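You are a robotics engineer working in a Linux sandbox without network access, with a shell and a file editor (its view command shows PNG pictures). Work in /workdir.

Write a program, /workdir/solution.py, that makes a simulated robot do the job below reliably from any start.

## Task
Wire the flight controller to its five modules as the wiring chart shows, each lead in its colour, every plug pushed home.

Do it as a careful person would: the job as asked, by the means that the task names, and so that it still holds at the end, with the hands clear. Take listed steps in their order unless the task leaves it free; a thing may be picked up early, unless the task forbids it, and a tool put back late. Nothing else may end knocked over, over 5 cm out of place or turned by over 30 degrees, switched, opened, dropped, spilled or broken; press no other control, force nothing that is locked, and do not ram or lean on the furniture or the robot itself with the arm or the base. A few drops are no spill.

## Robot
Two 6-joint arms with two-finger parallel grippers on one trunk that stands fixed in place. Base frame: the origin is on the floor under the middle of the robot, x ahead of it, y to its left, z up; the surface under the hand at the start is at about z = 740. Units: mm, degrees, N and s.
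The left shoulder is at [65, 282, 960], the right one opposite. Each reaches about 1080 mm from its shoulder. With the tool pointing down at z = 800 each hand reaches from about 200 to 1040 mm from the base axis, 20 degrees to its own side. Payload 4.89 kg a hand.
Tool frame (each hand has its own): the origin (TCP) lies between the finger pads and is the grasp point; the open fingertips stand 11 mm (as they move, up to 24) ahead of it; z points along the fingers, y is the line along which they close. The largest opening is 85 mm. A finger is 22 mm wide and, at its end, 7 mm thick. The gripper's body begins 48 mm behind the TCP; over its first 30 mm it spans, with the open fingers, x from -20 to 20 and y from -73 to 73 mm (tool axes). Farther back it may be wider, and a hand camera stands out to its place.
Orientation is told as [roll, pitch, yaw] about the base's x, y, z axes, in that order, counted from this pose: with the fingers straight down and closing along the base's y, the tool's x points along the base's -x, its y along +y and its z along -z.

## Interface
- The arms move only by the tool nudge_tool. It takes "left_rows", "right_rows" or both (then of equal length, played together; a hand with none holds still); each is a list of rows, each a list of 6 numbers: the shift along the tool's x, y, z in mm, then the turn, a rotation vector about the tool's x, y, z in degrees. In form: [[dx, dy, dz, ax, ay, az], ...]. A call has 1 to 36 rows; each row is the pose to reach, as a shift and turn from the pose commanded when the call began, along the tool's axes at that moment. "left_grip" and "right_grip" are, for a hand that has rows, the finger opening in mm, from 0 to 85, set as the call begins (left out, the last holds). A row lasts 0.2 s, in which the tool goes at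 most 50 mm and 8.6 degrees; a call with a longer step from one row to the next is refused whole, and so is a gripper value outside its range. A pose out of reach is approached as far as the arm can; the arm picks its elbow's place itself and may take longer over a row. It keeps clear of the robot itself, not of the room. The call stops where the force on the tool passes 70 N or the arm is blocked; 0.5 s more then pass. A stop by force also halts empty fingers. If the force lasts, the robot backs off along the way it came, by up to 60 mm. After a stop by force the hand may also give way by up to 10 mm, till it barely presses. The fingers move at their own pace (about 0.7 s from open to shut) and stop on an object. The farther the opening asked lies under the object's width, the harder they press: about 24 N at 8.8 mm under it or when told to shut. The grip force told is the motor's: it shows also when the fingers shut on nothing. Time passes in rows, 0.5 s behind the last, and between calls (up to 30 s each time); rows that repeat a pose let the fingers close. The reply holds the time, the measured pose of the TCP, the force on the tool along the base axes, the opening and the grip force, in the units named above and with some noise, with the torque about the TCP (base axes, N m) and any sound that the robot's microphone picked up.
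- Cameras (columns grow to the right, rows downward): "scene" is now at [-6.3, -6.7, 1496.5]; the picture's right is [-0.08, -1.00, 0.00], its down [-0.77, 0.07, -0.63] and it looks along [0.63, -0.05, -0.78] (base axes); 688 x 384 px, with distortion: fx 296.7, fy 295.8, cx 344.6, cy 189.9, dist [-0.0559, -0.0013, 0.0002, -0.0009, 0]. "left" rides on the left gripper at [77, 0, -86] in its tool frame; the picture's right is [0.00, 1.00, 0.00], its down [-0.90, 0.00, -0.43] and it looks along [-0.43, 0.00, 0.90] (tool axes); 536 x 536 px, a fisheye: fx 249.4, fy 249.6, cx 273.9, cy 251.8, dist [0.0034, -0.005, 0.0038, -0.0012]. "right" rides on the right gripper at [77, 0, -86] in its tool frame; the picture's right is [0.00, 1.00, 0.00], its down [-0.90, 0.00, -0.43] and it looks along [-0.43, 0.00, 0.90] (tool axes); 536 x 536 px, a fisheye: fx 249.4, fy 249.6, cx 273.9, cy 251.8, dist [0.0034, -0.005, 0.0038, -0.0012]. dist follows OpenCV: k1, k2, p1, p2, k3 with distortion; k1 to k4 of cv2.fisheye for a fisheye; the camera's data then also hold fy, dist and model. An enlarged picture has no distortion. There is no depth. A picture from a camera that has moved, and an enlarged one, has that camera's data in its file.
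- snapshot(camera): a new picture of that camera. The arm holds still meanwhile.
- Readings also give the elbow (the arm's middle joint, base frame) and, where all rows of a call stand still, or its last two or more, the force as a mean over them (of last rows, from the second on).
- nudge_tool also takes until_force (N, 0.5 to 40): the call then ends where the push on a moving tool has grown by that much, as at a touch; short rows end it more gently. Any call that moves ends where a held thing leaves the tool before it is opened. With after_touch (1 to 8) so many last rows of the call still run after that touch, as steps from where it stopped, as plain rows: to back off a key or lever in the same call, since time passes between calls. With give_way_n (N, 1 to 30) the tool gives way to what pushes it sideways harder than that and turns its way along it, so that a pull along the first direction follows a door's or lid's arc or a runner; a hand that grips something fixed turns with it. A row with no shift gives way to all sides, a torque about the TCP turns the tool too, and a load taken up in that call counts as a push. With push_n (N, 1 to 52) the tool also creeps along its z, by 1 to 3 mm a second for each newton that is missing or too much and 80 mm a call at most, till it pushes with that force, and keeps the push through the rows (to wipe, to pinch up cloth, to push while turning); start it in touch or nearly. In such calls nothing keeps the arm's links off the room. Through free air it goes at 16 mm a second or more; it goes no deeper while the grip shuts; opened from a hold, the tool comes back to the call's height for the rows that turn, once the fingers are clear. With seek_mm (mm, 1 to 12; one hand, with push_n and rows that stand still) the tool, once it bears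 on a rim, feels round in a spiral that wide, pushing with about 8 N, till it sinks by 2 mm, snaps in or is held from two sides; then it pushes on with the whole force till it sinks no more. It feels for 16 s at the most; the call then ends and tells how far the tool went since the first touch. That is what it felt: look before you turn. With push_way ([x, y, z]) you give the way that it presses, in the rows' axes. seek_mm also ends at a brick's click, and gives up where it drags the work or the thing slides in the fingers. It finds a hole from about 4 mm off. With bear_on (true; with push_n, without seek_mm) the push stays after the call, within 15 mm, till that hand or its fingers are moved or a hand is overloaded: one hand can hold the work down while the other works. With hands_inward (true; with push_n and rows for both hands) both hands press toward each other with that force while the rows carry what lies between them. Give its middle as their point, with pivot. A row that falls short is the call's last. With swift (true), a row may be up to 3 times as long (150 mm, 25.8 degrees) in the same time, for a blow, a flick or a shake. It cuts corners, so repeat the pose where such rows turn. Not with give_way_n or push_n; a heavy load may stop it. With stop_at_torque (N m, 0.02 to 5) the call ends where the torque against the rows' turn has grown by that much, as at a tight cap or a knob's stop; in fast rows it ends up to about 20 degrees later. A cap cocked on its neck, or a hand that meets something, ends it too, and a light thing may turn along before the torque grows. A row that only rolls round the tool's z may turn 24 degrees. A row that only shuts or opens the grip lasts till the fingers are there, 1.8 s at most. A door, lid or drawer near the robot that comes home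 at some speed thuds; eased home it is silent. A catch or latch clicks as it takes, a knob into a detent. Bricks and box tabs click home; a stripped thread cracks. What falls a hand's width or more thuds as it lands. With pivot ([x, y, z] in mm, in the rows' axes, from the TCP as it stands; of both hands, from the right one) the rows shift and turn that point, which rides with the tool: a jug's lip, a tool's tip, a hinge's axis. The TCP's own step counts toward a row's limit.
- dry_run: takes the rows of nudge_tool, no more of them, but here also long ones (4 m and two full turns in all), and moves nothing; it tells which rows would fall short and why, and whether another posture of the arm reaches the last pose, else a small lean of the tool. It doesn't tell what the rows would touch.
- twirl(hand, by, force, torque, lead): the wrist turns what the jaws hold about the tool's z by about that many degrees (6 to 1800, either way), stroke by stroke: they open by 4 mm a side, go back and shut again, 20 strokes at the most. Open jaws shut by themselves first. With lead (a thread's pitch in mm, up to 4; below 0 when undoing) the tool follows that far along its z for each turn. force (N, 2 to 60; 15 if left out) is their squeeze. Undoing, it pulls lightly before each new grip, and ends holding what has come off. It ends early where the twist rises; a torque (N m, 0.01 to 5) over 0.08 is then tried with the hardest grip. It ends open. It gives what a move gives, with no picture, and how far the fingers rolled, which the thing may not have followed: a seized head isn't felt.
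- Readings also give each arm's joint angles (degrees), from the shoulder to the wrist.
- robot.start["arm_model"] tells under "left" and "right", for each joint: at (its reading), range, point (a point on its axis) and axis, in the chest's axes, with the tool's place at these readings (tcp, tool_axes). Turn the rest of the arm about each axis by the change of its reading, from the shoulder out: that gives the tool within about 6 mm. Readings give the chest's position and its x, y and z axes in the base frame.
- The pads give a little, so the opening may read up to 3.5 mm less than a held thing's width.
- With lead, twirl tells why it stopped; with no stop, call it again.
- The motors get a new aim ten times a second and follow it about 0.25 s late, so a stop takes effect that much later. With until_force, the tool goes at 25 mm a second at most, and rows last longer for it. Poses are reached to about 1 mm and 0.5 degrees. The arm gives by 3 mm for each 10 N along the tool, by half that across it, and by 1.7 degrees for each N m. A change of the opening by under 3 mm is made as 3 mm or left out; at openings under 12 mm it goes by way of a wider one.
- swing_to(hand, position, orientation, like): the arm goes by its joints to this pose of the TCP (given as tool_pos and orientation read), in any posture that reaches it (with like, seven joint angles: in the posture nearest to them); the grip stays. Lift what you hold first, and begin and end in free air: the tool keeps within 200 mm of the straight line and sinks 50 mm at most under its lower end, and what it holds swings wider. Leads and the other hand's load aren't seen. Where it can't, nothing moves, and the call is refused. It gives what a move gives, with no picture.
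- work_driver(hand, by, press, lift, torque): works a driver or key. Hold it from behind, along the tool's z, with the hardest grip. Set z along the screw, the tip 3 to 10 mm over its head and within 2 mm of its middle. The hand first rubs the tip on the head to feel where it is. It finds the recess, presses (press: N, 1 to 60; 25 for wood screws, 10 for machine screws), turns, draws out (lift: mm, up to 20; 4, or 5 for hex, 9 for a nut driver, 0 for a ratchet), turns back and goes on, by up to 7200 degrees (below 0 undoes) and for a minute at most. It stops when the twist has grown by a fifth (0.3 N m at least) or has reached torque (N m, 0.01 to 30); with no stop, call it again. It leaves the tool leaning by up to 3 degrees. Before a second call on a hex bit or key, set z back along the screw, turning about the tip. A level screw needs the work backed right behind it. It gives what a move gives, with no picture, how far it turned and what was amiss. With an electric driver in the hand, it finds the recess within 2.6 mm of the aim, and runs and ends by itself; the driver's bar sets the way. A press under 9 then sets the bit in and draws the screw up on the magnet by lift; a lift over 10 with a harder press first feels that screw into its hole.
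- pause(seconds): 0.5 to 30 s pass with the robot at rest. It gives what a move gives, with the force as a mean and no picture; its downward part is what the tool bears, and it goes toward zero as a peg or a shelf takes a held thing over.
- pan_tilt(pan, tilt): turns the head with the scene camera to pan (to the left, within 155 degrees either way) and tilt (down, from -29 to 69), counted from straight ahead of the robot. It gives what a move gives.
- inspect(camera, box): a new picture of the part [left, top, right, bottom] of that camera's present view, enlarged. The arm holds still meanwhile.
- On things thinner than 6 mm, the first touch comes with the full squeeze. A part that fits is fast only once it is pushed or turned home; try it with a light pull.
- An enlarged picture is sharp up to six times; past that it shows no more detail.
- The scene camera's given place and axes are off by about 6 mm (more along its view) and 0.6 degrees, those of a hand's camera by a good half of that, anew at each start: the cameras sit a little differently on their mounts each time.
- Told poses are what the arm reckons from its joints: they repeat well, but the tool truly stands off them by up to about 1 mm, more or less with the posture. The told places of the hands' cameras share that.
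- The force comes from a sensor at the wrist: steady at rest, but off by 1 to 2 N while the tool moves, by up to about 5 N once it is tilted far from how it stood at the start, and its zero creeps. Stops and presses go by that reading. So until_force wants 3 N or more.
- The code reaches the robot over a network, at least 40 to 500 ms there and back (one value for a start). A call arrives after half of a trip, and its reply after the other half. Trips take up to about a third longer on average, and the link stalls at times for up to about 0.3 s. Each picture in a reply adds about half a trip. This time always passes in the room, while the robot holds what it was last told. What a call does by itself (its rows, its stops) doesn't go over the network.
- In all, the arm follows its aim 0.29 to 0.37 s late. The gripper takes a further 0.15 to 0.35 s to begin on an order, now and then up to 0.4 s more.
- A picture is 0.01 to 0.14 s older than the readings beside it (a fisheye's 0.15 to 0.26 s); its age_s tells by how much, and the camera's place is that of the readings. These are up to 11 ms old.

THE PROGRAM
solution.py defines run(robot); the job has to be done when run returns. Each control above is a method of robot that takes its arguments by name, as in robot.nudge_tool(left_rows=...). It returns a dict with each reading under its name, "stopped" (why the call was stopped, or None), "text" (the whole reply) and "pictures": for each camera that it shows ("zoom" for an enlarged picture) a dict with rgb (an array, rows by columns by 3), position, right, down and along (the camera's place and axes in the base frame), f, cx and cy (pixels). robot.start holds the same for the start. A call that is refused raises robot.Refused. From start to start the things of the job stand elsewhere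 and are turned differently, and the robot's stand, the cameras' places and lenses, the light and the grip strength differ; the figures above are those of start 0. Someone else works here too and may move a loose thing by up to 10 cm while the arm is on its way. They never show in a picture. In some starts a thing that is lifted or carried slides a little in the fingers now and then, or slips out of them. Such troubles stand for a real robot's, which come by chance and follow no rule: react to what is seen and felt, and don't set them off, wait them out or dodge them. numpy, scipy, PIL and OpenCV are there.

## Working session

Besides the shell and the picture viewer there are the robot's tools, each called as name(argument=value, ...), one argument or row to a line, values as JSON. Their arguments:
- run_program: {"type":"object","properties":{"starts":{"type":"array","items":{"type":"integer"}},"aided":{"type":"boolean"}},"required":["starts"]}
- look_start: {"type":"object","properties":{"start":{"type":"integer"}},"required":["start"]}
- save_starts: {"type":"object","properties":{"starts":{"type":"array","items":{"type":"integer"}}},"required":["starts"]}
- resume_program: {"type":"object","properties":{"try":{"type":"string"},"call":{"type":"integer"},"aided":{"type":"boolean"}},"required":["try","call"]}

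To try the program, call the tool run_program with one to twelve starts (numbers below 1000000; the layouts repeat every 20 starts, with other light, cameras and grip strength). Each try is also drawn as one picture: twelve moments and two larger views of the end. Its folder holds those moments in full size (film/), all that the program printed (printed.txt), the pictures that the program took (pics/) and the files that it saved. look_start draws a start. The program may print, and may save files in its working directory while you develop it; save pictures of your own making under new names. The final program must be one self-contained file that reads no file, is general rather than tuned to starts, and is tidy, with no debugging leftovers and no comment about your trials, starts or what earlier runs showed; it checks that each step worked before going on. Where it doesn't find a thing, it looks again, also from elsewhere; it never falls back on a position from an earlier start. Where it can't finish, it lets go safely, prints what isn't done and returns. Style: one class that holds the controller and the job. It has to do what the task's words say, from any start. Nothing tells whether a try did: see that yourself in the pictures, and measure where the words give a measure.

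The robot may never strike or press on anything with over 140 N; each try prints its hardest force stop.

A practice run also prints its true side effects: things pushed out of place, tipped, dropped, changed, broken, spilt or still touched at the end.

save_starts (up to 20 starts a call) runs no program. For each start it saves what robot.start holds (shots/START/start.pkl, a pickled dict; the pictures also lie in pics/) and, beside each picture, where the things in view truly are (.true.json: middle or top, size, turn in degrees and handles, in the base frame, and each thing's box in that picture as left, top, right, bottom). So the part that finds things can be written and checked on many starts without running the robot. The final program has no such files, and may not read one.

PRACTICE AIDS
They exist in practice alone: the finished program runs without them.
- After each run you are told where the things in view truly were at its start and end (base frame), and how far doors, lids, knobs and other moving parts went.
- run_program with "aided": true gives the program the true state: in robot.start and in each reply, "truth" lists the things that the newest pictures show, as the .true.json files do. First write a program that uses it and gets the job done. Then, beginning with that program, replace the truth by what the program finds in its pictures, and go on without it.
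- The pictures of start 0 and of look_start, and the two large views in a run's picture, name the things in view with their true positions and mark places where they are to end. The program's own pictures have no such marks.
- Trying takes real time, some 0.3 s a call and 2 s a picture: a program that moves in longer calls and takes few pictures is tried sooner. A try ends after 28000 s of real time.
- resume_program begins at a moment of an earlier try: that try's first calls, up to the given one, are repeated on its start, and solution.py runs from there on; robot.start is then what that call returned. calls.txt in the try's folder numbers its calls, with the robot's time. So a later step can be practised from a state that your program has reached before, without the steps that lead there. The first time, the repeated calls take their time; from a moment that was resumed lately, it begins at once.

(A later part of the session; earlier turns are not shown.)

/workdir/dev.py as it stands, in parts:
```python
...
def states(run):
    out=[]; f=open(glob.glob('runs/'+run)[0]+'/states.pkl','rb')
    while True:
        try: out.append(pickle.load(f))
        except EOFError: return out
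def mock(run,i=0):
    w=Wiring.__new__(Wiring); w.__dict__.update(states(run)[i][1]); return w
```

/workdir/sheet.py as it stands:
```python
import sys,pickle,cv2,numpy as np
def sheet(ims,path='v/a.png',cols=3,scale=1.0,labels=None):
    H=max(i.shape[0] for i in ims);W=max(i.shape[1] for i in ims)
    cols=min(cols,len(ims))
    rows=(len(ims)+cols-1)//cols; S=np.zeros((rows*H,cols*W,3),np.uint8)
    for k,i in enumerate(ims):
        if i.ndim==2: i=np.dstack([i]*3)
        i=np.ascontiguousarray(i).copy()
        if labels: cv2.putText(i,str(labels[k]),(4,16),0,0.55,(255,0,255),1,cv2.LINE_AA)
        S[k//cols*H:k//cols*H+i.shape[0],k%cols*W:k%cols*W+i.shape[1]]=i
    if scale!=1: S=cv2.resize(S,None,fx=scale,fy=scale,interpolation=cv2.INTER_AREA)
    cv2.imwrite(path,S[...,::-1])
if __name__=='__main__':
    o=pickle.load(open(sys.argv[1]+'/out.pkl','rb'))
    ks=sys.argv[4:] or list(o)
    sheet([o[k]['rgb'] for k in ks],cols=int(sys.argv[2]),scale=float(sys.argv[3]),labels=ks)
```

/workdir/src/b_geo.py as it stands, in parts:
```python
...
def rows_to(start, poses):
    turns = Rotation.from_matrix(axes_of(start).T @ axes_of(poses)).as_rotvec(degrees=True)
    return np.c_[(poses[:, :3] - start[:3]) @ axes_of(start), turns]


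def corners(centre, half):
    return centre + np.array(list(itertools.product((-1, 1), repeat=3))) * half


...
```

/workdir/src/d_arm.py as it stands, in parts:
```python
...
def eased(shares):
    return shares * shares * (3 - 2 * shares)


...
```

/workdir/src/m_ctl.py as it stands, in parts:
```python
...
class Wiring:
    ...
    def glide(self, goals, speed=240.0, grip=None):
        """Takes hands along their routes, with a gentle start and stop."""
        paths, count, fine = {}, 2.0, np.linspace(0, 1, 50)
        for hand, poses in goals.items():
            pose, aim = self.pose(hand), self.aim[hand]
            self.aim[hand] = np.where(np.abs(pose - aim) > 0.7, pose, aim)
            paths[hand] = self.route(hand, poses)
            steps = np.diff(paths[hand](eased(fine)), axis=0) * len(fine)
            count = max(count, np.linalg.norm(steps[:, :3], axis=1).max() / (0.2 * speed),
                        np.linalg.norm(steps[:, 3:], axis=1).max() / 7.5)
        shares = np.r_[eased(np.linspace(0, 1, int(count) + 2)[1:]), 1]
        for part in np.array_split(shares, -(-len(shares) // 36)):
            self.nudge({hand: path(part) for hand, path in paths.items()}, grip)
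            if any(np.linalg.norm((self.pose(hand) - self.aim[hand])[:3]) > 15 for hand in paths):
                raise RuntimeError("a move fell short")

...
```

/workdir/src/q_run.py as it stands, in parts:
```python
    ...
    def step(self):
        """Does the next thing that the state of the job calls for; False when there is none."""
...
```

```bash
cd /workdir && cat src/e_plug.py src/n_setup.py src/o_find.py
```

```text
# ---------------------------------------------------------------- plugs in pictures

def chroma(rgb):
    level = np.log(np.asarray(rgb, np.float32) + 12)
    return level[..., ::2] - level[..., 1:2]


def colour_map(rgb, colour):
    """How much each pixel looks like a lead of this colour, from 0 to 1."""
    tint, own = chroma(rgb), np.float32(COLOURS[colour])
    if colour == "white":
        return np.clip(1.8 - np.linalg.norm(tint - own, axis=-1) / 0.11, 0, 1)
    share = tint @ own / (own @ own)
    astray = np.linalg.norm(tint - share[..., None] * own, axis=-1)
    least = 0.5 if colour == "blue" else 0.3
    return np.clip((share - least) / 0.22, 0, 1) * np.clip(2 - astray / (0.1 + 0.15 * np.abs(share)), 0, 1)


def edge_map(rgb, blur):
    """Thin edges, each as its strength (0 to 1) times the cosine and the sine of twice its normal's angle."""
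    level = cv2.GaussianBlur(rgb.astype(np.float32), (0, 0), blur)
    light = cv2.GaussianBlur(level, (0, 0), 5 * blur) + 20
    dx, dy = (cv2.Sobel(level, cv2.CV_32F, *order) * blur / 8 / light for order in ((1, 0), (0, 1)))
    double = np.stack([dot(dx, dx) - dot(dy, dy), 2 * dot(dx, dy)], -1)
    size = np.linalg.norm(double, axis=-1) ** 0.5 + 1e-6
    angle = np.arctan2(double[..., 1], double[..., 0]) / 2
    grid = np.stack(np.meshgrid(*map(np.arange, size.shape[::-1])), -1)
    step = 1.5 * blur * np.stack([np.cos(angle), np.sin(angle)], -1)
    ridge = np.maximum(size - (sample(size, grid + step) + sample(size, grid - step)) / 2, 0)
    return double * (ridge / (size + 0.05) * 1.5 / size ** 2)[..., None]


def plug_model():
    """Lines and patches on a plug, as offsets along its axis, towards the camera and sideways."""
    def spots(along, radius, angle):
        along, radius, angle = np.broadcast_arrays(along, radius, np.radians(angle))
        return 0.99 * np.stack([along, radius * np.cos(angle), radius * np.sin(angle)], -1).reshape(-1, 3)

    def line(first, last):
        return spots(*np.linspace(first, last, 7).T)

    lines, weights = [], []
    for side in (-1, 1):
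        for first, last, weight in (((2.2, 2.75), (6, 2.75), 1.0), ((0.1, 1.4), (1.6, 2.65), 0.5),
                                    ((10.2, 7.0), (16.3, 7.0), 1.0), ((17.5, 6.75), (36, 6.75), 1.0),
                                    ((39.5, 3.95), (48, 2.8), 1.0)):
            lines.append(line((*first, 87 * side), (*last, 87 * side)))
            weights.append(weight)
        for along, radius, reach, weight in ((0.05, 1.3, 50, 0.4), (9.3, 6.3, 60, 0.5), (10.0, 7.0, 70, 0.7),
                                             (16.6, 6.85, 70, 2.0), (36.6, 6.75, 70, 1.0), (37.8, 5.55, 60, 0.5),
                                             (37.9, 4.15, 70, 1.0), (48.2, 2.8, 50, 0.4)):
            lines.append(line((along, radius, 0), (along, radius, reach * side)))
            weights.append(weight)
    return SimpleNamespace(
        lines=np.array(lines), weights=np.array(weights) / sum(weights),
        body=spots([[19], [23], [27], [31], [34]], 6.75, [-40, 0, 40]), ring=spots([[11.5], [14.5]], 7.0, [-35, 0, 35]),
        relief=spots([[40], [42], [44]], 3.5, [-25, 0, 25]), beside=spots([[19], [25], [31], [42]], 9.5, [-90, 90]))


PLUG = plug_model()


def plug_pixels(view, tips, axes, spots):
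    """Pixels of the model's spots for many plugs."""
    sideways = unit(np.cross(axes, view.position - tips))
    frames = np.stack([axes, np.cross(sideways, axes), sideways], -2)
    return project(view, tips[:, None] + spots.reshape(-1, 3) @ frames).reshape(len(tips), *spots.shape[:-1], 2)


def plug_scorer(view, colour):
    """A function that tells, for many plugs, how well their colours agree with the picture."""
    rgb = cv2.GaussianBlur(view.rgb.astype(np.float32), (0, 0), 0.8)
    painted, bright = colour_map(rgb, colour).astype(np.float32), np.log(rgb.max(-1) + 10)

    def score(tips, axes):
        body, ring, relief, beside = (plug_pixels(view, tips, axes, spots)
                                      for spots in (PLUG.body, PLUG.ring, PLUG.relief, PLUG.beside))
        darker = np.clip((sample(bright, body).mean(1, keepdims=True) - sample(bright, relief)) / 0.6, 0, 1)
        amiss = 0.5 * sample(painted, beside).mean(1) + 0.3 * (colour != "white") * sample(painted, ring).mean(1)
        return (sample(painted, body) * in_picture(view, body)).mean(1) * (0.5 + 0.5 * darker.mean(1)) * (1 - amiss)

    return score


def outline_score(view, edges, tips, axes):
    """How well the outlines of many plugs lie on the picture's edges."""
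    pixels = plug_pixels(view, tips, axes, PLUG.lines)
    x, y = np.moveaxis(unit(np.diff(pixels, axis=2)), -1, 0)
    found = sample(edges, (pixels[:, :, 1:] + pixels[:, :, :-1]) / 2)
    return np.maximum((y * y - x * x) * found[..., 0] - 2 * x * y * found[..., 1], 0).mean(2) @ PLUG.weights


def fit_plug(view, colour, guess, shifts, turns, trust=1.0):
    """The plug that suits the picture best.

    Shifts and turns are the ways it may lie off the guess, one sigma long; trust weighs colour against outline.
    """
    shifts, turns, middle = np.array(shifts, float), np.array(turns, float), guess.tip + 23 * guess.axis
    millimetre = view.focal[0] / np.linalg.norm(middle - view.position)
    edges = edge_map(view.rgb, max(0.9, 0.14 * millimetre))
    colours = plug_scorer(view, colour)
    trust = 0.2 if colour == "white" else trust
    random = np.random.default_rng(0)

    def plugs(x):
        axes = Rotation.from_rotvec(x[:, len(shifts):] @ turns, degrees=True).apply(np.array(guess.axis))
        return middle + x[:, :len(shifts)] @ shifts - 23 * axes, axes

    def merit(x, blurred, gain):
        return trust * colours(*plugs(x)) + gain * outline_score(view, blurred, *plugs(x)) - 0.004 * dot(x, x)

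    x = 1.2 * random.standard_normal((3000, len(shifts) + len(turns)))
    for blur, gain, rounds in ((0.7, 8, 14), (0.3, 5, 20), (0.1, 3, 20)):
        blurred = cv2.GaussianBlur(edges, (0, 0), blur * millimetre)
        x = x[np.argsort(-merit(x, blurred, gain))[:160]]
        merits = merit(x, blurred, gain)
        for _ in range(rounds):
            leader = x[np.argsort(-merits)[random.integers(25, size=len(x))]]
            trial = x + random.uniform(0.3, 0.9, (len(x), 1)) * (leader - x + random.permutation(x)
                                                                 - random.permutation(x))
            tried = merit(trial, blurred, gain)
            x, merits = np.where((tried > merits)[:, None], trial, x), np.maximum(tried, merits)
    tips, axes = plugs(x[[merits.argmax()]])
    return SimpleNamespace(tip=tips[0], axis=axes[0], colour=colours(tips, axes)[0],
                           outline=outline_score(view, blurred, tips, axes)[0])


def leeway(kind, axes):
    """The shifts and turns by which a plug may be off its expected place; axes are those of the hand."""
    x, y, z = np.eye(3)
    return {"spotted": ([2 * x, 2 * y, 0.5 * z], [8 * z]),
            "lying": ([7 * x, 7 * y, 1.0 * z], [2.5 * x, 2.5 * y, 10 * z]),
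            "swinging": (16 * np.eye(3), [4 * x, 4 * y]),
            "kinked": (18 * np.eye(3), [14 * x, 14 * y]),
            "hanging": (3 * np.eye(3), [2 * x, 2 * y]),
            "seated": ([0.3 * x, 0.3 * y, 2.5 * z], [0.7 * x, 0.7 * y]),
            "held": (axes.T * [[3.0], [0.4], [3.0]], axes.T * [[0.6], [11.0], [0.6]])}[kind]


def spot_plugs(view, colour, places):
    """Plugs of one colour that lie level with their bodies at some of these places."""
    score = plug_scorer(view, colour)
    ways = np.array([heading(yaw) for yaw in range(0, 360, 15)])
    scores = np.array([score(places - 26.5 * way, np.tile(way, (len(places), 1))) for way in ways])
    plugs = []
    while scores.max() > 0.58 and len(plugs) < 6:
        way, place = np.unravel_index(scores.argmax(), scores.shape)
        guess = SimpleNamespace(tip=places[place] - 26.5 * ways[way], axis=ways[way])
        plugs.append(fit_plug(view, colour, guess, *leeway("spotted", np.eye(3))))
        scores[:, np.linalg.norm(places - places[place], axis=1) < 12] = 0
    return [plug for plug in plugs if plug.colour > 0.76 and plug.outline > 0.13]


def best_pair(plugs):
    """The two clearest plugs that are not the same one."""
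    plugs = sorted(plugs, key=lambda plug: -plug.colour - 3 * plug.outline)
    return plugs[:1] + [plug for plug in plugs[1:]
                        if np.linalg.norm(plug.tip - plugs[0].tip + 23 * (plug.axis - plugs[0].axis)) > 12][:1]


def unbroken(painted, grid, plugs):
    """Whether a cord shows all the way between two plugs, as it does where no other lies across it."""
    labels = cv2.connectedComponents((painted > 0.5).astype(np.uint8))[1]
    first, second = (set(labels[np.linalg.norm(grid - plug.tip - 56 * plug.axis, axis=-1) < 7]) for plug in plugs)
    return bool(first & second - {0})


def bare_table(image, seen):
    """The pixels that have the picture's prevailing colour."""
    tint = chroma(image)
    return np.linalg.norm(tint - np.median(tint[seen], axis=0), axis=-1) < 0.2


def clutter(view, middle, way, width):
    """How much of the ground that the fingers sweep, on both sides of a thing so wide, is taken up (0 to 1)."""
    image, seen = rectify(view, plan_grid(middle, azimuth(way), 50, 50, 1.0))
    along, across = np.abs(np.mgrid[-50:51, -50:51])
    return 1 - float(bare_table(image, seen)[(along < 16) & (across > width / 2 + 5) & (across < 21)].mean())


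def cord_stretches(painted, grid):
    """Places on long, thin lines of a colour, each with the line's way."""
    _, labels, stats, _ = cv2.connectedComponentsWithStats((painted > 0.5).astype(np.uint8))
    points, stretches = grid[(labels > 0) & (stats[labels, cv2.CC_STAT_AREA] > 150)], []
    for point in points[::20]:
        near = points[np.linalg.norm(points - point, axis=1) < 14]
        _, spread, ways = np.linalg.svd(near - near.mean(0), full_matrices=False)
        if len(near) > 25 and spread[1] < 0.33 * spread[0]:
            stretches.append(SimpleNamespace(middle=near.mean(0), way=ways[0]))
    return stretches

    # ------------------------------------------------------------ getting to know the place

    def set_up(self):
        """Finds the board, measures it and the cameras' mounts, and reads the chart."""
        self.park()
        sighting = self.find_the_board()
        self.calibrate([sighting])
        view = make_view(sighting.view.picture, self.error["scene"])
        chart = self.find_the_chart(board_lettering(view, self.from_board(SOCKETS), self.yaw))
        self.chart = chart.edge
        # The middle modules come first, so that a hand from the side never reaches over a plug.
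        self.wanted = dict(sorted(chart.wanted.items(), key=lambda lead: abs(SOCKETS[lead[1][1], 1] - 1)))

    def find_the_board(self):
        """Finds the board with the head's camera, turning the head if need be."""
        for head in (None, (0, 50), (25, 50), (-25, 50), (0, 35)):
            if head:
                self.reading = self.robot.pan_tilt(pan=head[0], tilt=head[1])
                self.wide["scene"] = self.robot.snapshot(camera="scene")["pictures"]["scene"]
            view = self.look("scene", corners(BOARD_GUESS, [300, 420, 0]))
            self.origin, self.yaw, _ = find_board(view, BOARD_GUESS, np.arange(-45.0, 46.0), 300, 350, 1.5)
            sighting = self.sight_board("scene")
            if sighting:
                return sighting
        raise RuntimeError("the board is not to be seen")

    def sight_board(self, camera):
        """Measures the sockets in a new picture, and the camera's colour cast on them; None if too few show."""
        view = self.look(camera, self.from_board(corners(np.array([30.0, 0.0, 0.0]), [65, 175, 0])))
        origin, yaw, match = find_board(view, self.origin, self.yaw + np.arange(-2.0, 2.1), 15, 15, 1.0)
        if match < 0.55:
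            return None
        rims = {i: socket_rim(view, origin + turn_z(yaw) @ socket) for i, socket in enumerate(SOCKETS)}
        sockets = [i for i in rims if rims[i] is not None]
        if len(sockets) < 6:
            return None
        middles = np.array([rims[i] for i in sockets])
        rings = middles[:, None] + [(SOCKET_RADIUS - 2) * heading(angle) for angle in range(0, 360, 15)]
        gains = self.balance[camera] / np.median(sample(view.rgb, project(view, rings)), axis=(0, 1))
        self.balance[camera] = gains / gains.min()
        return SimpleNamespace(camera=camera, view=view, sockets=sockets, pixels=project(view, middles))

    def calibrate(self, sightings):
        """Shows the board to both hands from three sides, and fits its place and the cameras' mounts to that."""
        for hand, side in SIDE.items():
            for pitch, yaw in ((40, 95), (-25, 0), (-35, -80)):
                if self.show(hand, [40, 30 * side, 0], pitch, yaw * side, 270):
                    sightings.append(self.sight_board(hand) or self.sight_board(hand))
            self.park()
        sightings = [sighting for sighting in sightings if sighting]
        if any(sum(sighting.camera == hand for sighting in sightings) < 2 for hand in SIDE):
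            raise RuntimeError("a hand's camera does not see the board")
        self.origin, self.yaw, self.error = adjust(sightings, self.origin, self.yaw)

    def find_the_chart(self, names):
        """Reads the chart that leans behind the board, with the head's camera or else with a hand's."""
        face = plan_grid(np.zeros(3), 0, 240, 400, 1.0) @ Rotation.from_euler("y", 57, degrees=True).as_matrix()
        for camera, y in (("scene", 0), ("scene", 150), ("scene", -150), ("left", 50), ("right", -50)):
            middle = np.array([330.0, y, 90.0])
            if camera in SIDE and not self.show(camera, middle, -50, 0, 520):
                continue
            plane = self.from_board(middle + face)
            chart = read_chart(self.look(camera, plane[::40, ::40]), plane, names)
            self.park()
            if chart:
                return chart
        raise RuntimeError("the chart cannot be read")

    # ------------------------------------------------------------ finding a lead

    def in_sight(self, view, places):
        """Which places on the table lie neither under nor behind the board or the chart."""
        ways = (view.position - places) / (view.position - places)[:, 2:]
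        heights = np.r_[0:60:6, 60:270:30][:, None]
        return self.clearance(places[:, None] + heights * ways[:, None]).min(1) > 1

    def survey(self, colours, camera, x, y, half_x, half_y):
        """Looks over a part of the table; gives, by colour, the plugs that lie there and stretches of cord."""
        plugs, cords = {colour: [] for colour in colours}, {colour: [] for colour in colours}
        middle = [x, y, 7 - SOCKET_HEIGHT]
        if camera in SIDE and not self.show(camera, middle, -10, 0, 430):
            return plugs, cords
        grid = plan_grid(self.from_board(middle), self.yaw, half_x, half_y, 1.5)
        view = self.look(camera, grid[::20, ::20])
        self.park()
        image, seen = rectify(view, grid)
        bright = image.max(-1)
        on_table = seen & (cv2.blur(bare_table(image, seen).astype(np.float32), (31, 31)) > 0.45)
        by_dark = cv2.erode(bright, np.ones((21, 21))) < 0.6 * cv2.blur(bright, (5, 5))
        likely = on_table & by_dark & (np.indices(seen.shape).sum(0) % 2 == 0)
        for colour in colours:
            painted = (colour_map(image, colour) * seen).astype(np.float32)
            if colour == "white":
                painted *= image.mean(-1) > 1.12 * cv2.medianBlur(image.mean(-1).astype(np.uint8), 51)
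            places = grid[likely & (cv2.blur(painted, (5, 5)) > 0.55)]
            places = places[self.in_sight(view, places)]
            plugs[colour] = pair = best_pair(spot_plugs(view, colour, places) if len(places) else [])
            for plug in pair:
                plug.covered = len(pair) == 2 and not unbroken(painted, grid, pair)
                plug.clutter = clutter(view, plug.tip + 36 * plug.axis, plug.axis, PLUG_WIDTH)
                plug.clutter_ahead = clutter(view, plug.tip - 14 * plug.axis, plug.axis, PLUG_WIDTH)
            for cord in cord_stretches(painted * on_table, grid):
                cord.middle = on_level(view, project(view, cord.middle), self.table + 2)
                if self.in_sight(view, cord.middle[None])[0]:
                    cord.clutter = clutter(view, cord.middle, cord.way, 4.0)
                    cords[colour].append(cord)
        return plugs, cords

    def times_tried(self, place):
        return sum(np.linalg.norm(place - other) < 12 for other in self.tried)

    def can_grasp(self, hand, pose, run_up=0.0):
        return all(min(self.clearance(finger_tips(low)).min() - 1, self.room(hand, low),
                       self.room(hand, raised(low, 150))) > 0
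                   for low in (pose, shifted(pose, -run_up * heading(pose[5]))))

    def table_grasp(self, hand, plug, style):
        """The pose in which a hand takes a lying plug in one of the ways of TABLE_GRASPS."""
        pitch, along = style
        place = np.r_[(plug.tip + along * plug.axis)[:2], self.table + 1.0]
        return pose_with(LOWEST_EDGE, place, [0.0, pitch, azimuth(plug.axis)])

    def plug_grasps(self, colour, pair):
        """The ways to take a lead by a plug, each with its cost: early in the order, on top and lying free is best."""
        open_sockets = [socket for socket in self.wanted[colour] if socket not in self.seated]
        for plug, hand, style in itertools.product(pair, SIDE, TABLE_GRASPS):
            tries = self.times_tried(plug.tip)
            crowded = plug.clutter > 0.15 or tries > 1
            pose, run_up = self.table_grasp(hand, plug, style), RUN_UP * crowded
            if crowded and (tries > 3 or style != SLIDING_GRASP):
                continue
            if self.can_grasp(hand, pose, run_up):
                cost = (20 * list(self.wanted).index(colour) + 30 * max(plug.covered, min(5 * plug.clutter, 1))
                        + 10 * plug.clutter + 40 * crowded * plug.clutter_ahead + 8 * tries
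                        + 12 * TABLE_GRASPS.index(style) + np.linalg.norm((pose[:3] - self.arms[hand].base)[:2]) / 100)
                if len(open_sockets) == 1:
                    cost -= self.way_in(hand, UPRIGHT_GRIP, open_sockets[0]).merit
                yield SimpleNamespace(colour=colour, hand=hand, plug=plug, style=style, run_up=run_up, cost=cost,
                                      far_end=pair[0].tip if plug is pair[-1] else pair[-1].tip)

    def cord_grasps(self, colour, cords, pair):
        """The ways to take a lead by its cord, each with its cost: near a plug and lying free is best."""
        for cord, hand, turn in itertools.product(cords, SIDE, (0, 180)):
            yaw = (azimuth(cord.way) + turn + 180) % 360 - 180
            pose = np.r_[cord.middle[:2], self.table + FINGER_LENGTH + 0.5, 0.0, 0.0, yaw]
            if not self.times_tried(cord.middle) and self.can_grasp(hand, pose):
                from_plug = min([np.linalg.norm(cord.middle - plug.tip) for plug in pair], default=0.0)
                cost = (100 * cord.clutter + from_plug / 20 - min(self.clearance(cord.middle), 60) / 5 + abs(yaw) / 90
                        + np.linalg.norm((pose[:3] - self.arms[hand].base)[:2]) / 100)
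                yield SimpleNamespace(colour=colour, hand=hand, cord=cord, pose=pose, cost=cost)

    def fetch_lead(self, colours):
        """Takes up the next lead by a plug that lies well; failing that, by its cord or by its seated plug."""
        plugs, cords = {colour: [] for colour in colours}, {colour: [] for colour in colours}
        for looks in SURVEYS:
            for look in looks:
                new_plugs, new_cords = self.survey(colours, *look)
                for colour in colours:
                    plugs[colour] = best_pair(plugs[colour] + new_plugs[colour])
                    cords[colour] += new_cords[colour]
            grasps = [grasp for colour in colours for grasp in self.plug_grasps(colour, plugs[colour])]
            if grasps:
                return self.pick_up(min(grasps, key=lambda grasp: grasp.cost))
        if self.ends_seated(colours[0]):
            return self.pull_out(self.reach_for(*self.ends_seated(colours[0])))
        grasps = [grasp for colour in colours for grasp in self.cord_grasps(colour, cords[colour], plugs[colour])]
        if grasps:
            return self.draw_out(min(grasps, key=lambda grasp: grasp.cost))
        self.lead = colours[0]
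        self.setbacks[self.lead] += 3
        raise RuntimeError("it lies nowhere that a hand can take it")
```

```bash
cd /workdir && cat src/x_dev.py src/y_dev.py src/z_exp.py; ls runs | tail -12; grep -n -B6 -A3 "steps farther" runs/024_start222/log.txt | cut -c1-220 | head -70
```

```text
import pickle, time
np.set_printoptions(precision=1, suppress=True, linewidth=200)
LOG = open('log.txt', 'w')
def log(*a): print(*a, file=LOG, flush=True)
class Spy:
    def __init__(s, robot): s.r = robot; s.start = robot.start; s.Refused = robot.Refused; s.truth = []; s.t = 0; s.n = 0
    def __getattr__(s, name):
        def call(**k):
            r = getattr(s.r, name)(**k); s.n += 1
            if r.get('truth') is not None and r.get('pictures'): s.truth = r['truth']
            if name == 'nudge_tool':
                import inspect as I
                who = '<'.join(f.function for f in I.stack()[3:5])
                s.t = r['t']
                extra = [l for l in r['text'].split('\n') if l and not l.startswith(('t:', 'left_', 'right_', 'chest', 'head pan', 'left joints', 'right joints'))]
                for h in SIDE:
                    if h + '_rows' in k:
                        log('%6.1f' % r['t'], who, h[0], len(k[h + '_rows']), np.array(r[h + '_tool_pos']), np.array(r[h + '_orientation']), 'F', np.array(r[h + '_wrist_force']), 'gap', r[h + '_finger_gap'], [e[:60] for e in extra] or '')
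            return r
        return call
def record(view, **k):
    p = dict(view.picture); p['rgb'] = cv2.imencode('.png', p['rgb'])[1]
    with open('rec.pkl', 'ab') as f: pickle.dump(dict(picture=p, **k), f)

class Dev(Wiring):
    def look(self, camera, points):
        self.view = super().look(camera, points); return self.view
    def rec(self, **k):
        record(self.view, origin=self.origin, yaw=self.yaw, t=self.robot.t, **k)
    def locate(self, camera, guess, kind, colour=None):
        p = super().locate(camera, guess, kind, colour)
        self.rec(camera=camera, error=self.error[camera], guess=guess, kind=kind, colour=colour or self.lead, fit=p, pose=self.pose(camera) if camera in SIDE else None)
        log('   look', kind, camera, colour or self.lead, p and ('col %.2f out %.2f' % (p.colour, p.outline), 'off', p.tip - guess.tip, 'turn %.1f' % np.degrees(np.arccos(min(1, p.axis @ guess.axis)))))
        return p
    def look_at_seated(self, camera, socket):
        p = super().look_at_seated(camera, socket); log('   off_home', socket, p and round(p.excess + HOME_TOLERANCE, 2)); return p
    def survey(self, colours, camera, *a):
        P, C = super().survey(colours, camera, *a)
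        self.rec(camera=camera, error=self.error[camera], kind='survey', plugs=P, args=a)
        log('   survey', camera, a[:2], [(c, self.on_board(p.tip)[:2].round(), round(azimuth(p.axis)), 'c' * p.covered, round(p.clutter, 2)) for c in P for p in P[c]])
        return P, C
    def step(self):
        log('STEP', self.robot.n, self.lead, list(self.held), sorted(self.seated))
        d = {k: v for k, v in self.__dict__.items() if k not in ('robot', 'view')}
        d['wide'] = {c: dict(p, rgb=p['rgb'].shape) for c, p in d['wide'].items()}; d['reading'] = {k: v for k, v in d['reading'].items() if k not in ('pictures', 'truth')}
        with open('states.pkl', 'ab') as f: pickle.dump((self.robot.n, d), f)
        try: return super().step()
        except (RuntimeError, self.robot.Refused) as e:
            log('!!!', repr(e))
            try:
                self.look('scene', self.from_board(corners(np.array([0, 0, 150]), [250, 400, 190])))
                self.rec(camera='scene', error=self.error['scene'], kind='trouble', what=str(e))
            finally: raise
    def finish(self):
        super().finish()
        self.look('scene', self.from_board(corners(np.array([30, 0, 50]), [120, 250, 90])))
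        self.rec(kind='final', camera='scene', error=self.error['scene']); print(round(self.robot.t))
STATE = None; CLASS = Dev
def run(robot):
    if STATE is None: return CLASS(Spy(robot)).run()
    import base64, zlib
    w = CLASS.__new__(CLASS); w.robot = Spy(robot); w.robot.n, d = pickle.loads(zlib.decompress(base64.b64decode(STATE))); w.__dict__.update(d)
    for p in w.wide.values(): p['rgb'] = np.zeros(p['rgb'], np.uint8)
    w.run()

FAULTS = ['slip2', 'carry1', 'carry2', 'carry3', 'come1', 'come2', 'slipholder', 'proud1', 'proud2', 'none']
class Exp(Dev):
    def set_up(self):
        super().set_up()
        rng = np.random.default_rng(int(abs(self.origin[0] * 100)))
        self.fault = dict(zip(self.wanted, map(str, rng.permutation(FAULTS)))); self.barred = None
        print(self.fault); log(self.fault)
    def fire(self, kind, colour=None):
        if self.fault.get(colour or self.lead) == kind:
            del self.fault[colour or self.lead]; log('FAULT', kind); return True
    def slip(self, hand):
        self.reading = self.robot.nudge_tool(**{hand + '_rows': [[0] * 6] * 8, hand + '_grip': 30})
        self.nudge({hand: np.tile(self.aim[hand], (3, 1))}, 0)
    def plug_grasps(self, colour, pair):
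        if self.barred == colour: return []
        slide = self.fault.get(colour) == 'slide'
        if slide:
            for p in pair: p.clutter = max(p.clutter, 0.16)
        G = list(super().plug_grasps(colour, pair))
        for g in G: g.cost -= 49 * slide
        return G
    def fetch_lead(self, colours):
        if self.fire('cord', colours[0]): self.barred, colours = colours[0], colours[:1]
        try: super().fetch_lead(colours)
        finally: self.barred = None
    def pick_up(self, grasp):
        self.fire('slide', grasp.colour)
        super().pick_up(grasp)
        if self.fire('lay1'): self.spoiled = set(self.held)
    def bring(self, hand, tips, yaw, speed):
        super().bring(hand, tips, yaw, speed)
        if len(self.held) == 2:
            if self.fire('slipholder'): self.slip(OTHER[hand])
            if self.fire('sliptaker'): self.slip(hand)
    def plug_in_next(self):
        if self.ends_seated(self.lead):
            if self.fire('slip2'): self.slip(*self.held)
            if self.fire('layfixed'): self.give_up_grip(*self.held, 'injected')
            if self.fire('unplug'): self.barred = self.lead; self.slip(*self.held)
        super().plug_in_next()
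    carry = None
    def carry_to_front(self, hand):
        self.carry = 0
        try: super().carry_to_front(hand)
        finally: self.carry = None
    def nudge(self, paths, grip=None, guard=None):
        if self.carry is not None and self.held:
            self.carry += 1
            if self.fire('carry%d' % self.carry):
                n = len(next(iter(paths.values())))
                super().nudge({h: p[:max(n * 2 // 3, 1)] for h, p in paths.items()}); self.carry = None; self.slip(*self.held)
        super().nudge(paths, grip, guard)
    def come_to(self, hand, socket, yaw):
        super().come_to(hand, socket, yaw)
        if self.fire('come%d' % len(self.held)): self.slip(hand)
    blind = False
    def look_at_seated(self, camera, socket):
        return SimpleNamespace(excess=-1) if self.blind else super().look_at_seated(camera, socket)
    def check_plug(self, socket):
        if self.fire('hidden', self.seated[socket]): self.hide = 3
        super().check_plug(socket)
    hide = 0
    def locate(self, camera, guess, kind, colour=None):
        if kind == 'seated' and self.hide: self.hide -= 1; return None
        return super().locate(camera, guess, kind, colour)
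    def plug_in(self, hand, socket, yaw):
        if self.fault.get(self.lead) == 'sweep':
            self.awkward.append((socket, 999))
            if len(self.held) == 1: self.fire('sweep')
        super().plug_in(hand, socket, yaw)
    def let_go(self, hand, socket):
        kind = self.fault.get(self.lead, '')
        if kind.startswith('proud') and (len(self.held) == 1) == (socket % 2 == 0 or len(self.held) == 1):
            self.fire(kind); d = self.doubted
            for _ in range(6):
                self.creep(hand, 2 * UP, 15)
                if self.heard('pop'): break
            self.creep(hand, -3 * UP, 15)
            if kind != 'proud2': self.doubted = d
            else: self.doubted = self.doubted | {socket}
            self.blind = kind != 'proud1'
        try: super().let_go(hand, socket)
        finally: self.blind = False
CLASS = Exp
023_start218
023_start219
024_start220
024_start221
024_start222
024_start223
024_start224
024_start226
024_start228
024_start230
024_start232
024_start234
162- 359.9 glide<take_free_end r 10 [ 400.5 -110.7  829.6] [ 31.9 -45.4  34.1] F [-1.1  0.2 -1.8] gap 50.2 
163-   look hanging right red ('col 1.00 out 0.23', 'off', array([-0.4, -2. ,  1.7]), 'turn 0.3')
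164- 362.4 glide<take_free_end r 6 [408.6 -77.7 805. ] [ 31.9 -45.4  34.2] F [-1.5 -0.8 -0.9] gap 50.2 
165- 364.6 set_fingers<close_on r 3 [409.  -77.8 805. ] [ 31.9 -45.4  34.1] F [-1.7 -0.5 -1.1] gap 13.7 
166-   look held right red ('col 0.99 out 0.22', 'off', array([ 0.6,  0.2, -0.6]), 'turn 1.1')
167-STEP 159 red ['left', 'right'] []
168:!!! Refused('row 5 steps farther than a row can; nothing moved')
169-STEP 160 red ['left', 'right'] []
170:!!! Refused('row 5 steps farther than a row can; nothing moved')
171-STEP 161 red ['left', 'right'] []
172:!!! Refused('row 5 steps farther than a row can; nothing moved')
173-STEP 162 red ['left', 'right'] []
174- 373.5 glide<lay_down l 32 [ 395.4  -22.  1022.7] [ 0.3 16.1 11.9] F [ 0.9  0.1 -0.2] gap 12.9 
175- 373.5 glide<lay_down r 32 [ 397.8 -115.3  900.2] [ 15.5 -32.3  58. ] F [-1.1  0.2 -2. ] gap 13.7 
```

```bash
cd /workdir && cat dev.py | head -50; sed -n 140,168p runs/024_start222/log.txt | cut -c1-200; grep -n -B4 -A2 "steps farther" runs/024_start230/log.txt | cut -c1-200 | head -30; cat t34.py
```

```text
import glob,pickle,json,sys,time
exec(compile(''.join(open(f).read() for f in sorted(glob.glob('src/[a-w]_*.py'))),'all.py','exec'))
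from sheet import sheet
def load(r): return pickle.load(open(glob.glob('runs/'+r)[0]+'/out.pkl','rb'))
np.set_printoptions(precision=2,suppress=True,linewidth=160)
def recs(pattern,kinds=None):
    out=[]
    for d in sorted(glob.glob('runs/'+pattern)):
        try: f=open(d+'/rec.pkl','rb')
        except FileNotFoundError: continue
        i=0
        while True:
            try: r=pickle.load(f)
            except EOFError: break
            r['id']=d.split('/')[1].replace('start','')+':%d'%i; i+=1
            if kinds is None or r['kind'] in kinds: out.append(r)
    return out
def V(r):
    p=dict(r['picture']); p['rgb']=cv2.imdecode(p['rgb'],1); return make_view(p,r['error'])
_G={}
def gains(run):
    from PIL import Image
    if run in _G: return _G[run]
    d=glob.glob('runs/'+run.replace('_','_start'))[0]; R=recs(d[5:])
    err={r['camera']:r['error'] for r in R}; S=R[0]['origin']+SOCKETS@turn_z(R[0]['yaw']).T; G={}
    for k,f in enumerate(sorted(glob.glob(d+'/pics/*zoom.json'))[:8]):
        cam='scene' if k<2 else 'left' if k<5 else 'right'
        p=json.load(open(f)); p['rgb']=np.array(Image.open(f[:-4]+'png'))[...,:3]; p['position']=np.array(p['position'])
        v=make_view(p,err[cam]); a=np.linspace(0,2*np.pi,24,endpoint=False); sp=np.c_[np.cos(a),np.sin(a),0*a]
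        rim=np.median(sample(v.rgb.astype(np.float32),project(v,S[:,None]+5.6*sp)).reshape(-1,3),0)
        G[cam]=rim.max()/rim
    _G[run]=G; return G
def VB(r):
    v=V(r)
    if int(r['id'][:3])<=18: v.rgb=np.clip(v.rgb*gains(r['id'].split(':')[0])[r['camera']],0,255).astype(np.uint8)
    return v
def states(run):
    out=[]; f=open(glob.glob('runs/'+run)[0]+'/states.pkl','rb')
    while True:
        try: out.append(pickle.load(f))
        except EOFError: return out
def mock(run,i=0):
    w=Wiring.__new__(Wiring); w.__dict__.update(states(run)[i][1]); return w
   look swinging right red ('col 1.00 out 0.21', 'off', array([24.1,  6.1, -1.6]), 'turn 30.6')
   look hanging right red ('col 1.00 out 0.19', 'off', array([-2. , -2.5,  3.1]), 'turn 1.2')
 316.9 glide<still_lead l 8 [ 403.5  -97.7 1099. ] [  0.3  54.9 110.1] F [-0.7  0.2  0.5] gap 13.3 
 321.6 creep<still_lead l 19 [ 403.5  -97.6 1113.4] [  0.3  54.9 110.1] F [-0.9  0.1 -1.2] gap 13.3 
 324.0 glide<still_lead l 8 [ 403.7  -97.9 1138.8] [  0.3  54.9 110.1] F [-0.9  0.5 -0.5] gap 13.3 
   look swinging right red ('col 1.00 out 0.21', 'off', array([23.8,  5.4, -2.2]), 'turn 30.7')
   look hanging right red ('col 1.00 out 0.19', 'off', array([-1.5, -2.3,  3.8]), 'turn 1.1')
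 327.6 glide<still_lead l 8 [ 403.6  -97.8 1099. ] [  0.3  54.9 110.1] F [-0.8  0.7 -0.2] gap 13.3 
 332.2 creep<still_lead l 19 [ 403.8  -98.1 1112.8] [  0.3  54.9 110.1] F [-0.9  0.3 -0.9] gap 13.3 
 334.6 glide<still_lead l 8 [ 404.1  -98.2 1138. ] [  0.3  54.9 110.1] F [-0.6  0.8 -1. ] gap 13.3 
   look swinging right red ('col 1.00 out 0.21', 'off', array([23.8,  4.1, -1.7]), 'turn 31.0')
   look hanging right red ('col 1.00 out 0.19', 'off', array([-1.4, -1.7,  2.7]), 'turn 1.1')
 338.2 glide<still_lead l 8 [ 404.3  -98.6 1098.3] [  0.3  54.9 110.1] F [-1.4  0.   0. ] gap 13.3 
 342.8 creep<still_lead l 19 [ 404.4  -98.8 1111.7] [  0.3  54.9 110.1] F [-1.   0.3 -1. ] gap 13.3 
 345.2 glide<still_lead l 8 [ 404.6  -98.7 1136.8] [  0.3  54.9 110.1] F [-1.2 -0.1 -1.5] gap 13.3 
   look swinging right red ('col 1.00 out 0.22', 'off', array([24.6,  4.6, -3.7]), 'turn 31.1')
   look hanging right red ('col 1.00 out 0.19', 'off', array([-1.5, -2.1,  2.6]), 'turn 1.2')
 348.8 glide<still_lead l 8 [ 404.8  -98.5 1097.1] [  0.3  54.9 110.1] F [-0.7  1.4 -0.5] gap 13.3 
 353.4 creep<still_lead l 19 [ 404.9  -98.6 1110.7] [  0.3  54.9 110.1] F [-0.7  0.5 -1.1] gap 13.3 
 355.9 glide<still_lead l 8 [ 405.1  -99.2 1135.5] [  0.3  54.9 110.1] F [-0.9  0.3 -0.6] gap 13.3 
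   look swinging right red ('col 1.00 out 0.22', 'off', array([25.5,  3.9, -4.9]), 'turn 30.9')
   look hanging right red ('col 1.00 out 0.19', 'off', array([-1.6, -2. ,  2.5]), 'turn 1.1')
 359.9 glide<take_free_end r 10 [ 400.5 -110.7  829.6] [ 31.9 -45.4  34.1] F [-1.1  0.2 -1.8] gap 50.2 
   look hanging right red ('col 1.00 out 0.23', 'off', array([-0.4, -2. ,  1.7]), 'turn 0.3')
 362.4 glide<take_free_end r 6 [408.6 -77.7 805. ] [ 31.9 -45.4  34.2] F [-1.5 -0.8 -0.9] gap 50.2 
 364.6 set_fingers<close_on r 3 [409.  -77.8 805. ] [ 31.9 -45.4  34.1] F [-1.7 -0.5 -1.1] gap 13.7 
   look held right red ('col 0.99 out 0.22', 'off', array([ 0.6,  0.2, -0.6]), 'turn 1.1')
STEP 159 red ['left', 'right'] []
!!! Refused('row 5 steps farther than a row can; nothing moved')
139- 321.5 glide<take_free_end r 6 [452.5 -18.  808.8] [ 22.9 -43.5  41.6] F [-1.5 -1.9  1.1] gap 50.1 
140- 323.6 set_fingers<close_on r 3 [452.5 -18.  808.8] [ 22.9 -43.5  41.6] F [-1.4 -1.8  1. ] gap 13.5 
141-   look held right red ('col 1.00 out 0.28', 'off', array([-0. ,  0.6, -0.5]), 'turn 0.4')
142-STEP 132 red ['left', 'right'] []
143:!!! Refused('row 4 steps farther than a row can; nothing moved')
144-STEP 133 red ['left', 'right'] []
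145:!!! Refused('row 4 steps farther than a row can; nothing moved')
146-STEP 134 red ['left', 'right'] []
147:!!! Refused('row 4 steps farther than a row can; nothing moved')
148-STEP 135 red ['left', 'right'] []
149- 332.9 glide<lay_down l 32 [ 444.5   28.9 1026.7] [-0.1 16.1 11.7] F [1.1 0.2 1.1] gap 13.2 
exec(open('dev.py').read())
import inspect as I, collections
class Mock(Wiring):
    def pose(s,h): return s.aim[h].copy()
    def gap(s,h): return 13 if h in s.held or s.shut else 30
    def force(s,h): return np.zeros(3)
    def heard(s,x): return x=='snap'
    def nudge(s,paths,grip=None,guard=None):
        s.shut=grip==0
        who=[f.function for f in I.stack()[1:5] if f.function not in('glide','creep','set_fingers','bring')][0]
        for h,P in paths.items():
            sp=min(posture(s.arms[h],p[:3],axes_of(p)).spare for p in P)
            rm=min(s.room(h,p) for p in P)
            if sp<0 or (-90<rm<-12 and who not in('plug_in','push_home','let_go')): s.bad.append((who,[f.lineno for f in I.stack()[1:5] if f.function==who][0],h,round(sp),round(rm),len(P),[i for i,p in enumerate(P) if posture(s.arms[h],p[:3],axes_of(p)).spare<0],P[0].round(),P[-1].round()))
            s.aim[h]=P[-1]
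        pts={h:np.vstack([s.aim[h][:3]+HAND_SPHERES[:,:3]@axes_of(s.aim[h]).T]) for h in SIDE}
        s.reading={'stopped':None}
    def locate(s,c,g,k,colour=None): g.colour=1; return g
rng=np.random.default_rng(int(sys.argv[1])); C=collections.Counter(); n=0
for d in sorted(glob.glob('runs/018_*')):
    for k in range(int(sys.argv[2])):
        w=mock(d[5:]); w.__class__=Mock; w.bad=[]; w.shut=False; w.unchecked=set(); w.doubted=set(); w.awkward=[];  col=rng.choice(list(w.wanted)); 
        while True:
            p=w.from_board([rng.uniform(-230,300),rng.uniform(-450,450),-28.5]); ax=heading(rng.uniform(-180,180))
            if w.clearance(np.array([p,p+46*ax])).min()>8 and p[0]>330: break
        P=SimpleNamespace(tip=p,axis=ax,clutter=0.3*(rng.random()<0.15),clutter_ahead=0,covered=False)
        G=list(w.plug_grasps(col,[P]))
        if not G: C['no grasp']+=1; continue
        g=min(G,key=lambda g:g.cost)
        while True:
            g.far_end=p+rng.uniform(50,400)*heading(rng.uniform(-180,180))
            if g.far_end[0]>330 and w.on_board(g.far_end)[0]<300: break
        n+=1; C['style%d'%TABLE_GRASPS.index(g.style)]+=1
        try:
            w.pick_up(g)
            if k%3==0: w.lay_down(g.hand); w.park()
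            else:
                for _ in range(8):
                    if len(w.seated)==2: break
                    try: w.step()
                    except RuntimeError as e: C[str(e)+str(g.style[0])]+=1
                w.park()
        except RuntimeError as e: w.bad.append(str(e))
        if w.bad: print(d[-3:],w.on_board(p)[:2].round(),w.on_board(g.far_end)[:2].round(),round(azimuth(ax)),g.hand,g.style[0],w.bad); C['bad']+=1
print(n,C)
```

```bash
cd /workdir && cat > t47.py <<'E'
exec(open('dev.py').read())
class M(Wiring):
    def nudge(s,paths,grip=None,guard=None):
        for h,P in paths.items():
            R=np.vstack([np.zeros(6),rows_to(s.aim[h],P)])
            T=Rotation.from_rotvec(R[:,3:],degrees=True)
            print(h,np.linalg.norm(np.diff(R[:,:3],axis=0),axis=1).max().round(1),np.degrees((T[1:]*T[:-1].inv()).magnitude()).round(1))
        raise SystemExit
for run,n in (('024_start222',159),('024_start230',132)):
    i=[k for k,(m,d) in enumerate(states(run)) if m==n][0]
    w=mock(run,i); w.__class__=M
    try: w.step()
    except SystemExit: pass
E
python3 t47.py
```

```text
right 30.9 [1.9 5.1 7.3 8.5 8.7 8.  6.8 5.4 4.  2.6 1.6 0.8 0.4 0.1 0.  0.  0.  0. ]
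left 23.5 [0. 0. 0. 0. 0. 0. 0. 0. 0. 0. 0. 0. 0. 0. 0. 0. 0. 0.]
right 31.6 [2.  5.4 7.7 8.8 8.8 7.9 6.5 4.9 3.4 2.1 1.1 0.5 0.2 0.  0.  0.  0. ]
left 24.8 [0. 0. 0. 0. 0. 0. 0. 0. 0. 0. 0. 0. 0. 0. 0. 0. 0.]
```

```bash
cd /workdir && python3 - <<'E'
import re
p='src/m_ctl.py'; s=open(p).read()
old='''            steps = np.diff(paths[hand](eased(fine)), axis=0) * len(fine)
            count = max(count, np.linalg.norm(steps[:, :3], axis=1).max() / (0.2 * speed),
                        np.linalg.norm(steps[:, 3:], axis=1).max() / 7.5)
'''
new='''            shift, turn = largest_step(paths[hand](eased(fine)))
            count = max(count, len(fine) * shift / (0.2 * speed), len(fine) * turn / 7.5)
'''
assert old in s; open(p,'w').write(s.replace(old,new))
p='src/b_geo.py'; s=open(p).read()
old='''def corners(centre, half):'''
new='''def largest_step(poses):
    """The longest shift and the widest turn from one pose to the next."""
    turns = Rotation.from_euler("xyz", poses[:, 3:], degrees=True)
    return (np.linalg.norm(np.diff(poses[:, :3], axis=0), axis=1).max(),
            np.degrees((turns[1:] * turns[:-1].inv()).magnitude()).max())


def corners(centre, half):'''
assert old in s; open(p,'w').write(s.replace(old,new))
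E
python3 t47.py
grep -n "FAULT\|!!!\|STEP\|off_home\|pop\|seated" runs/024_start228/log.txt | cut -c1-170 | tail -70
```

```text
right 25.1 [1.2 3.5 5.2 6.4 7.  7.  6.7 6.  5.1 4.2 3.2 2.3 1.6 1.  0.6 0.3 0.1 0.  0.  0.  0.  0. ]
left 19.1 [0. 0. 0. 0. 0. 0. 0. 0. 0. 0. 0. 0. 0. 0. 0. 0. 0. 0. 0. 0. 0. 0.]
right 25.4 [1.3 3.6 5.4 6.6 7.1 7.1 6.6 5.8 4.9 3.8 2.8 2.  1.2 0.7 0.4 0.2 0.1 0.  0.  0.  0. ]
left 20.0 [0. 0. 0. 0. 0. 0. 0. 0. 0. 0. 0. 0. 0. 0. 0. 0. 0. 0. 0. 0. 0.]
572:STEP 525 green ['right'] [0, 3, 4, 6, 7, 8]
597:STEP 548 green ['right', 'left'] [0, 3, 4, 6, 7, 8]
611:   look seated left green ('col 1.00 out 0.21', 'off', array([ 0.2,  0.3, -0.9]), 'turn 0.2')
612:   off_home 2 -0.87
614:STEP 561 green ['right'] [0, 2, 3, 4, 6, 7, 8]
628:   look seated right green ('col 1.00 out 0.25', 'off', array([ 0.3, -0.1, -0.4]), 'turn 0.2')
629:   off_home 9 -0.33
631:STEP 576 green [] [0, 2, 3, 4, 6, 7, 8, 9]
656:STEP 600 yellow ['left'] [0, 2, 3, 4, 6, 7, 8, 9]
657:FAULT carry1
661:!!! RuntimeError('a plug slipped out of the fingers')
662:STEP 604 yellow [] [0, 2, 3, 4, 6, 7, 8, 9]
674:STEP 615 yellow ['left'] [0, 2, 3, 4, 6, 7, 8, 9]
694:STEP 633 yellow ['left', 'right'] [0, 2, 3, 4, 6, 7, 8, 9]
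708:   look seated right yellow ('col 1.00 out 0.26', 'off', array([-0. , -0.1, -0.4]), 'turn 0.3')
709:   off_home 1 -0.26
711:STEP 646 yellow ['left'] [0, 1, 2, 3, 4, 6, 7, 8, 9]
725:   look seated left yellow ('col 1.00 out 0.26', 'off', array([-0.4, -0.2, -0.6]), 'turn 0.7')
726:   off_home 5 -0.37
728:STEP 661 yellow [] [0, 1, 2, 3, 4, 5, 6, 7, 8, 9]
730:   look seated scene red ('col 1.00 out 0.25', 'off', array([0.5, 0.2, 0.5]), 'turn 2.7')
731:   off_home 0 1.42
733:   look seated left red ('col 1.00 out 0.24', 'off', array([-0.3,  0.7,  0.5]), 'turn 3.0')
734:   off_home 0 1.56
736:   look seated left red ('col 1.00 out 0.24', 'off', array([-0.8,  0.5,  2. ]), 'turn 2.0')
737:   off_home 0 2.7
741:1842.8 creep<take_seated l 11 [636.1 173.1 807.8] [  0.2 -35.  -10.4] F [ 1.  -0.6 -0.7] gap 21.5 
742:1845.2 set_fingers<take_seated l 3 [636.1 173.2 807.9] [  0.3 -35.1 -10.4] F [ 1.5  0.5 -0.8] gap 13.9 
748:   look seated left red ('col 1.00 out 0.26', 'off', array([-0.3,  0.3, -0.2]), 'turn 0.9')
749:   off_home 0 0.11
751:STEP 679 red [] [0, 1, 2, 3, 4, 5, 6, 7, 8, 9]
753:   look seated scene red None
754:   off_home 7 None
756:   look seated right red None
757:   off_home 7 None
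759:   look seated right red None
760:   off_home 7 None
761:STEP 689 red [] [0, 1, 2, 3, 4, 5, 6, 7, 8, 9]
763:   look seated scene blue ('col 1.00 out 0.30', 'off', array([0.6, 0.3, 0.1]), 'turn 1.8')
764:   off_home 6 0.65
765:STEP 691 red [] [0, 1, 2, 3, 4, 5, 6, 7, 8, 9]
766:   look seated scene blue ('col 0.60 out 0.23', 'off', array([ 0.5,  0.6, -0.2]), 'turn 1.3')
767:   off_home 3 0.24
769:   look seated right blue ('col 0.50 out 0.18', 'off', array([-0.9,  0.2, -1.6]), 'turn 1.6')
770:   off_home 3 -1.07
772:   look seated right blue None
773:   off_home 3 None
774:STEP 697 red [] [0, 1, 2, 3, 4, 5, 6, 7, 8, 9]
776:   look seated scene white ('col 0.88 out 0.38', 'off', array([ 0.6,  0.2, -0.2]), 'turn 1.3')
777:   off_home 8 0.22
778:STEP 699 red [] [0, 1, 2, 3, 4, 5, 6, 7, 8, 9]
779:   look seated scene white ('col 0.35 out 0.26', 'off', array([ 0.1,  0. , -0.5]), 'turn 0.5')
780:   off_home 4 -0.3
782:   look seated right white ('col 0.43 out 0.23', 'off', array([-0.1,  0.2, -0.6]), 'turn 0.7')
783:   off_home 4 -0.42
785:   look seated right white ('col 0.83 out 0.24', 'off', array([-0. , -1.1, -1.4]), 'turn 1.9')
786:   off_home 4 -0.79
787:STEP 704 red [] [0, 1, 2, 3, 4, 5, 6, 7, 8, 9]
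789:   look seated scene green ('col 1.00 out 0.25', 'off', array([ 1.1,  0.1, -0. ]), 'turn 2.8')
790:   off_home 2 0.89
791:STEP 706 red [] [0, 1, 2, 3, 4, 5, 6, 7, 8, 9]
792:   look seated scene green ('col 1.00 out 0.32', 'off', array([ 0.3,  0.3, -0.1]), 'turn 0.7')
793:   off_home 9 0.15
794:STEP 707 red [] [0, 1, 2, 3, 4, 5, 6, 7, 8, 9]
795:   look seated scene yellow ('col 1.00 out 0.30', 'off', array([ 0.4,  0. , -0.3]), 'turn 1.0')
796:   off_home 1 0.05
797:STEP 708 red [] [0, 1, 2, 3, 4, 5, 6, 7, 8, 9]
798:   look seated scene yellow ('col 1.00 out 0.31', 'off', array([0.3, 0.3, 0.2]), 'turn 1.1')
799:   off_home 5 0.56
800:STEP 709 red [] [0, 1, 2, 3, 4, 5, 6, 7, 8, 9]
```

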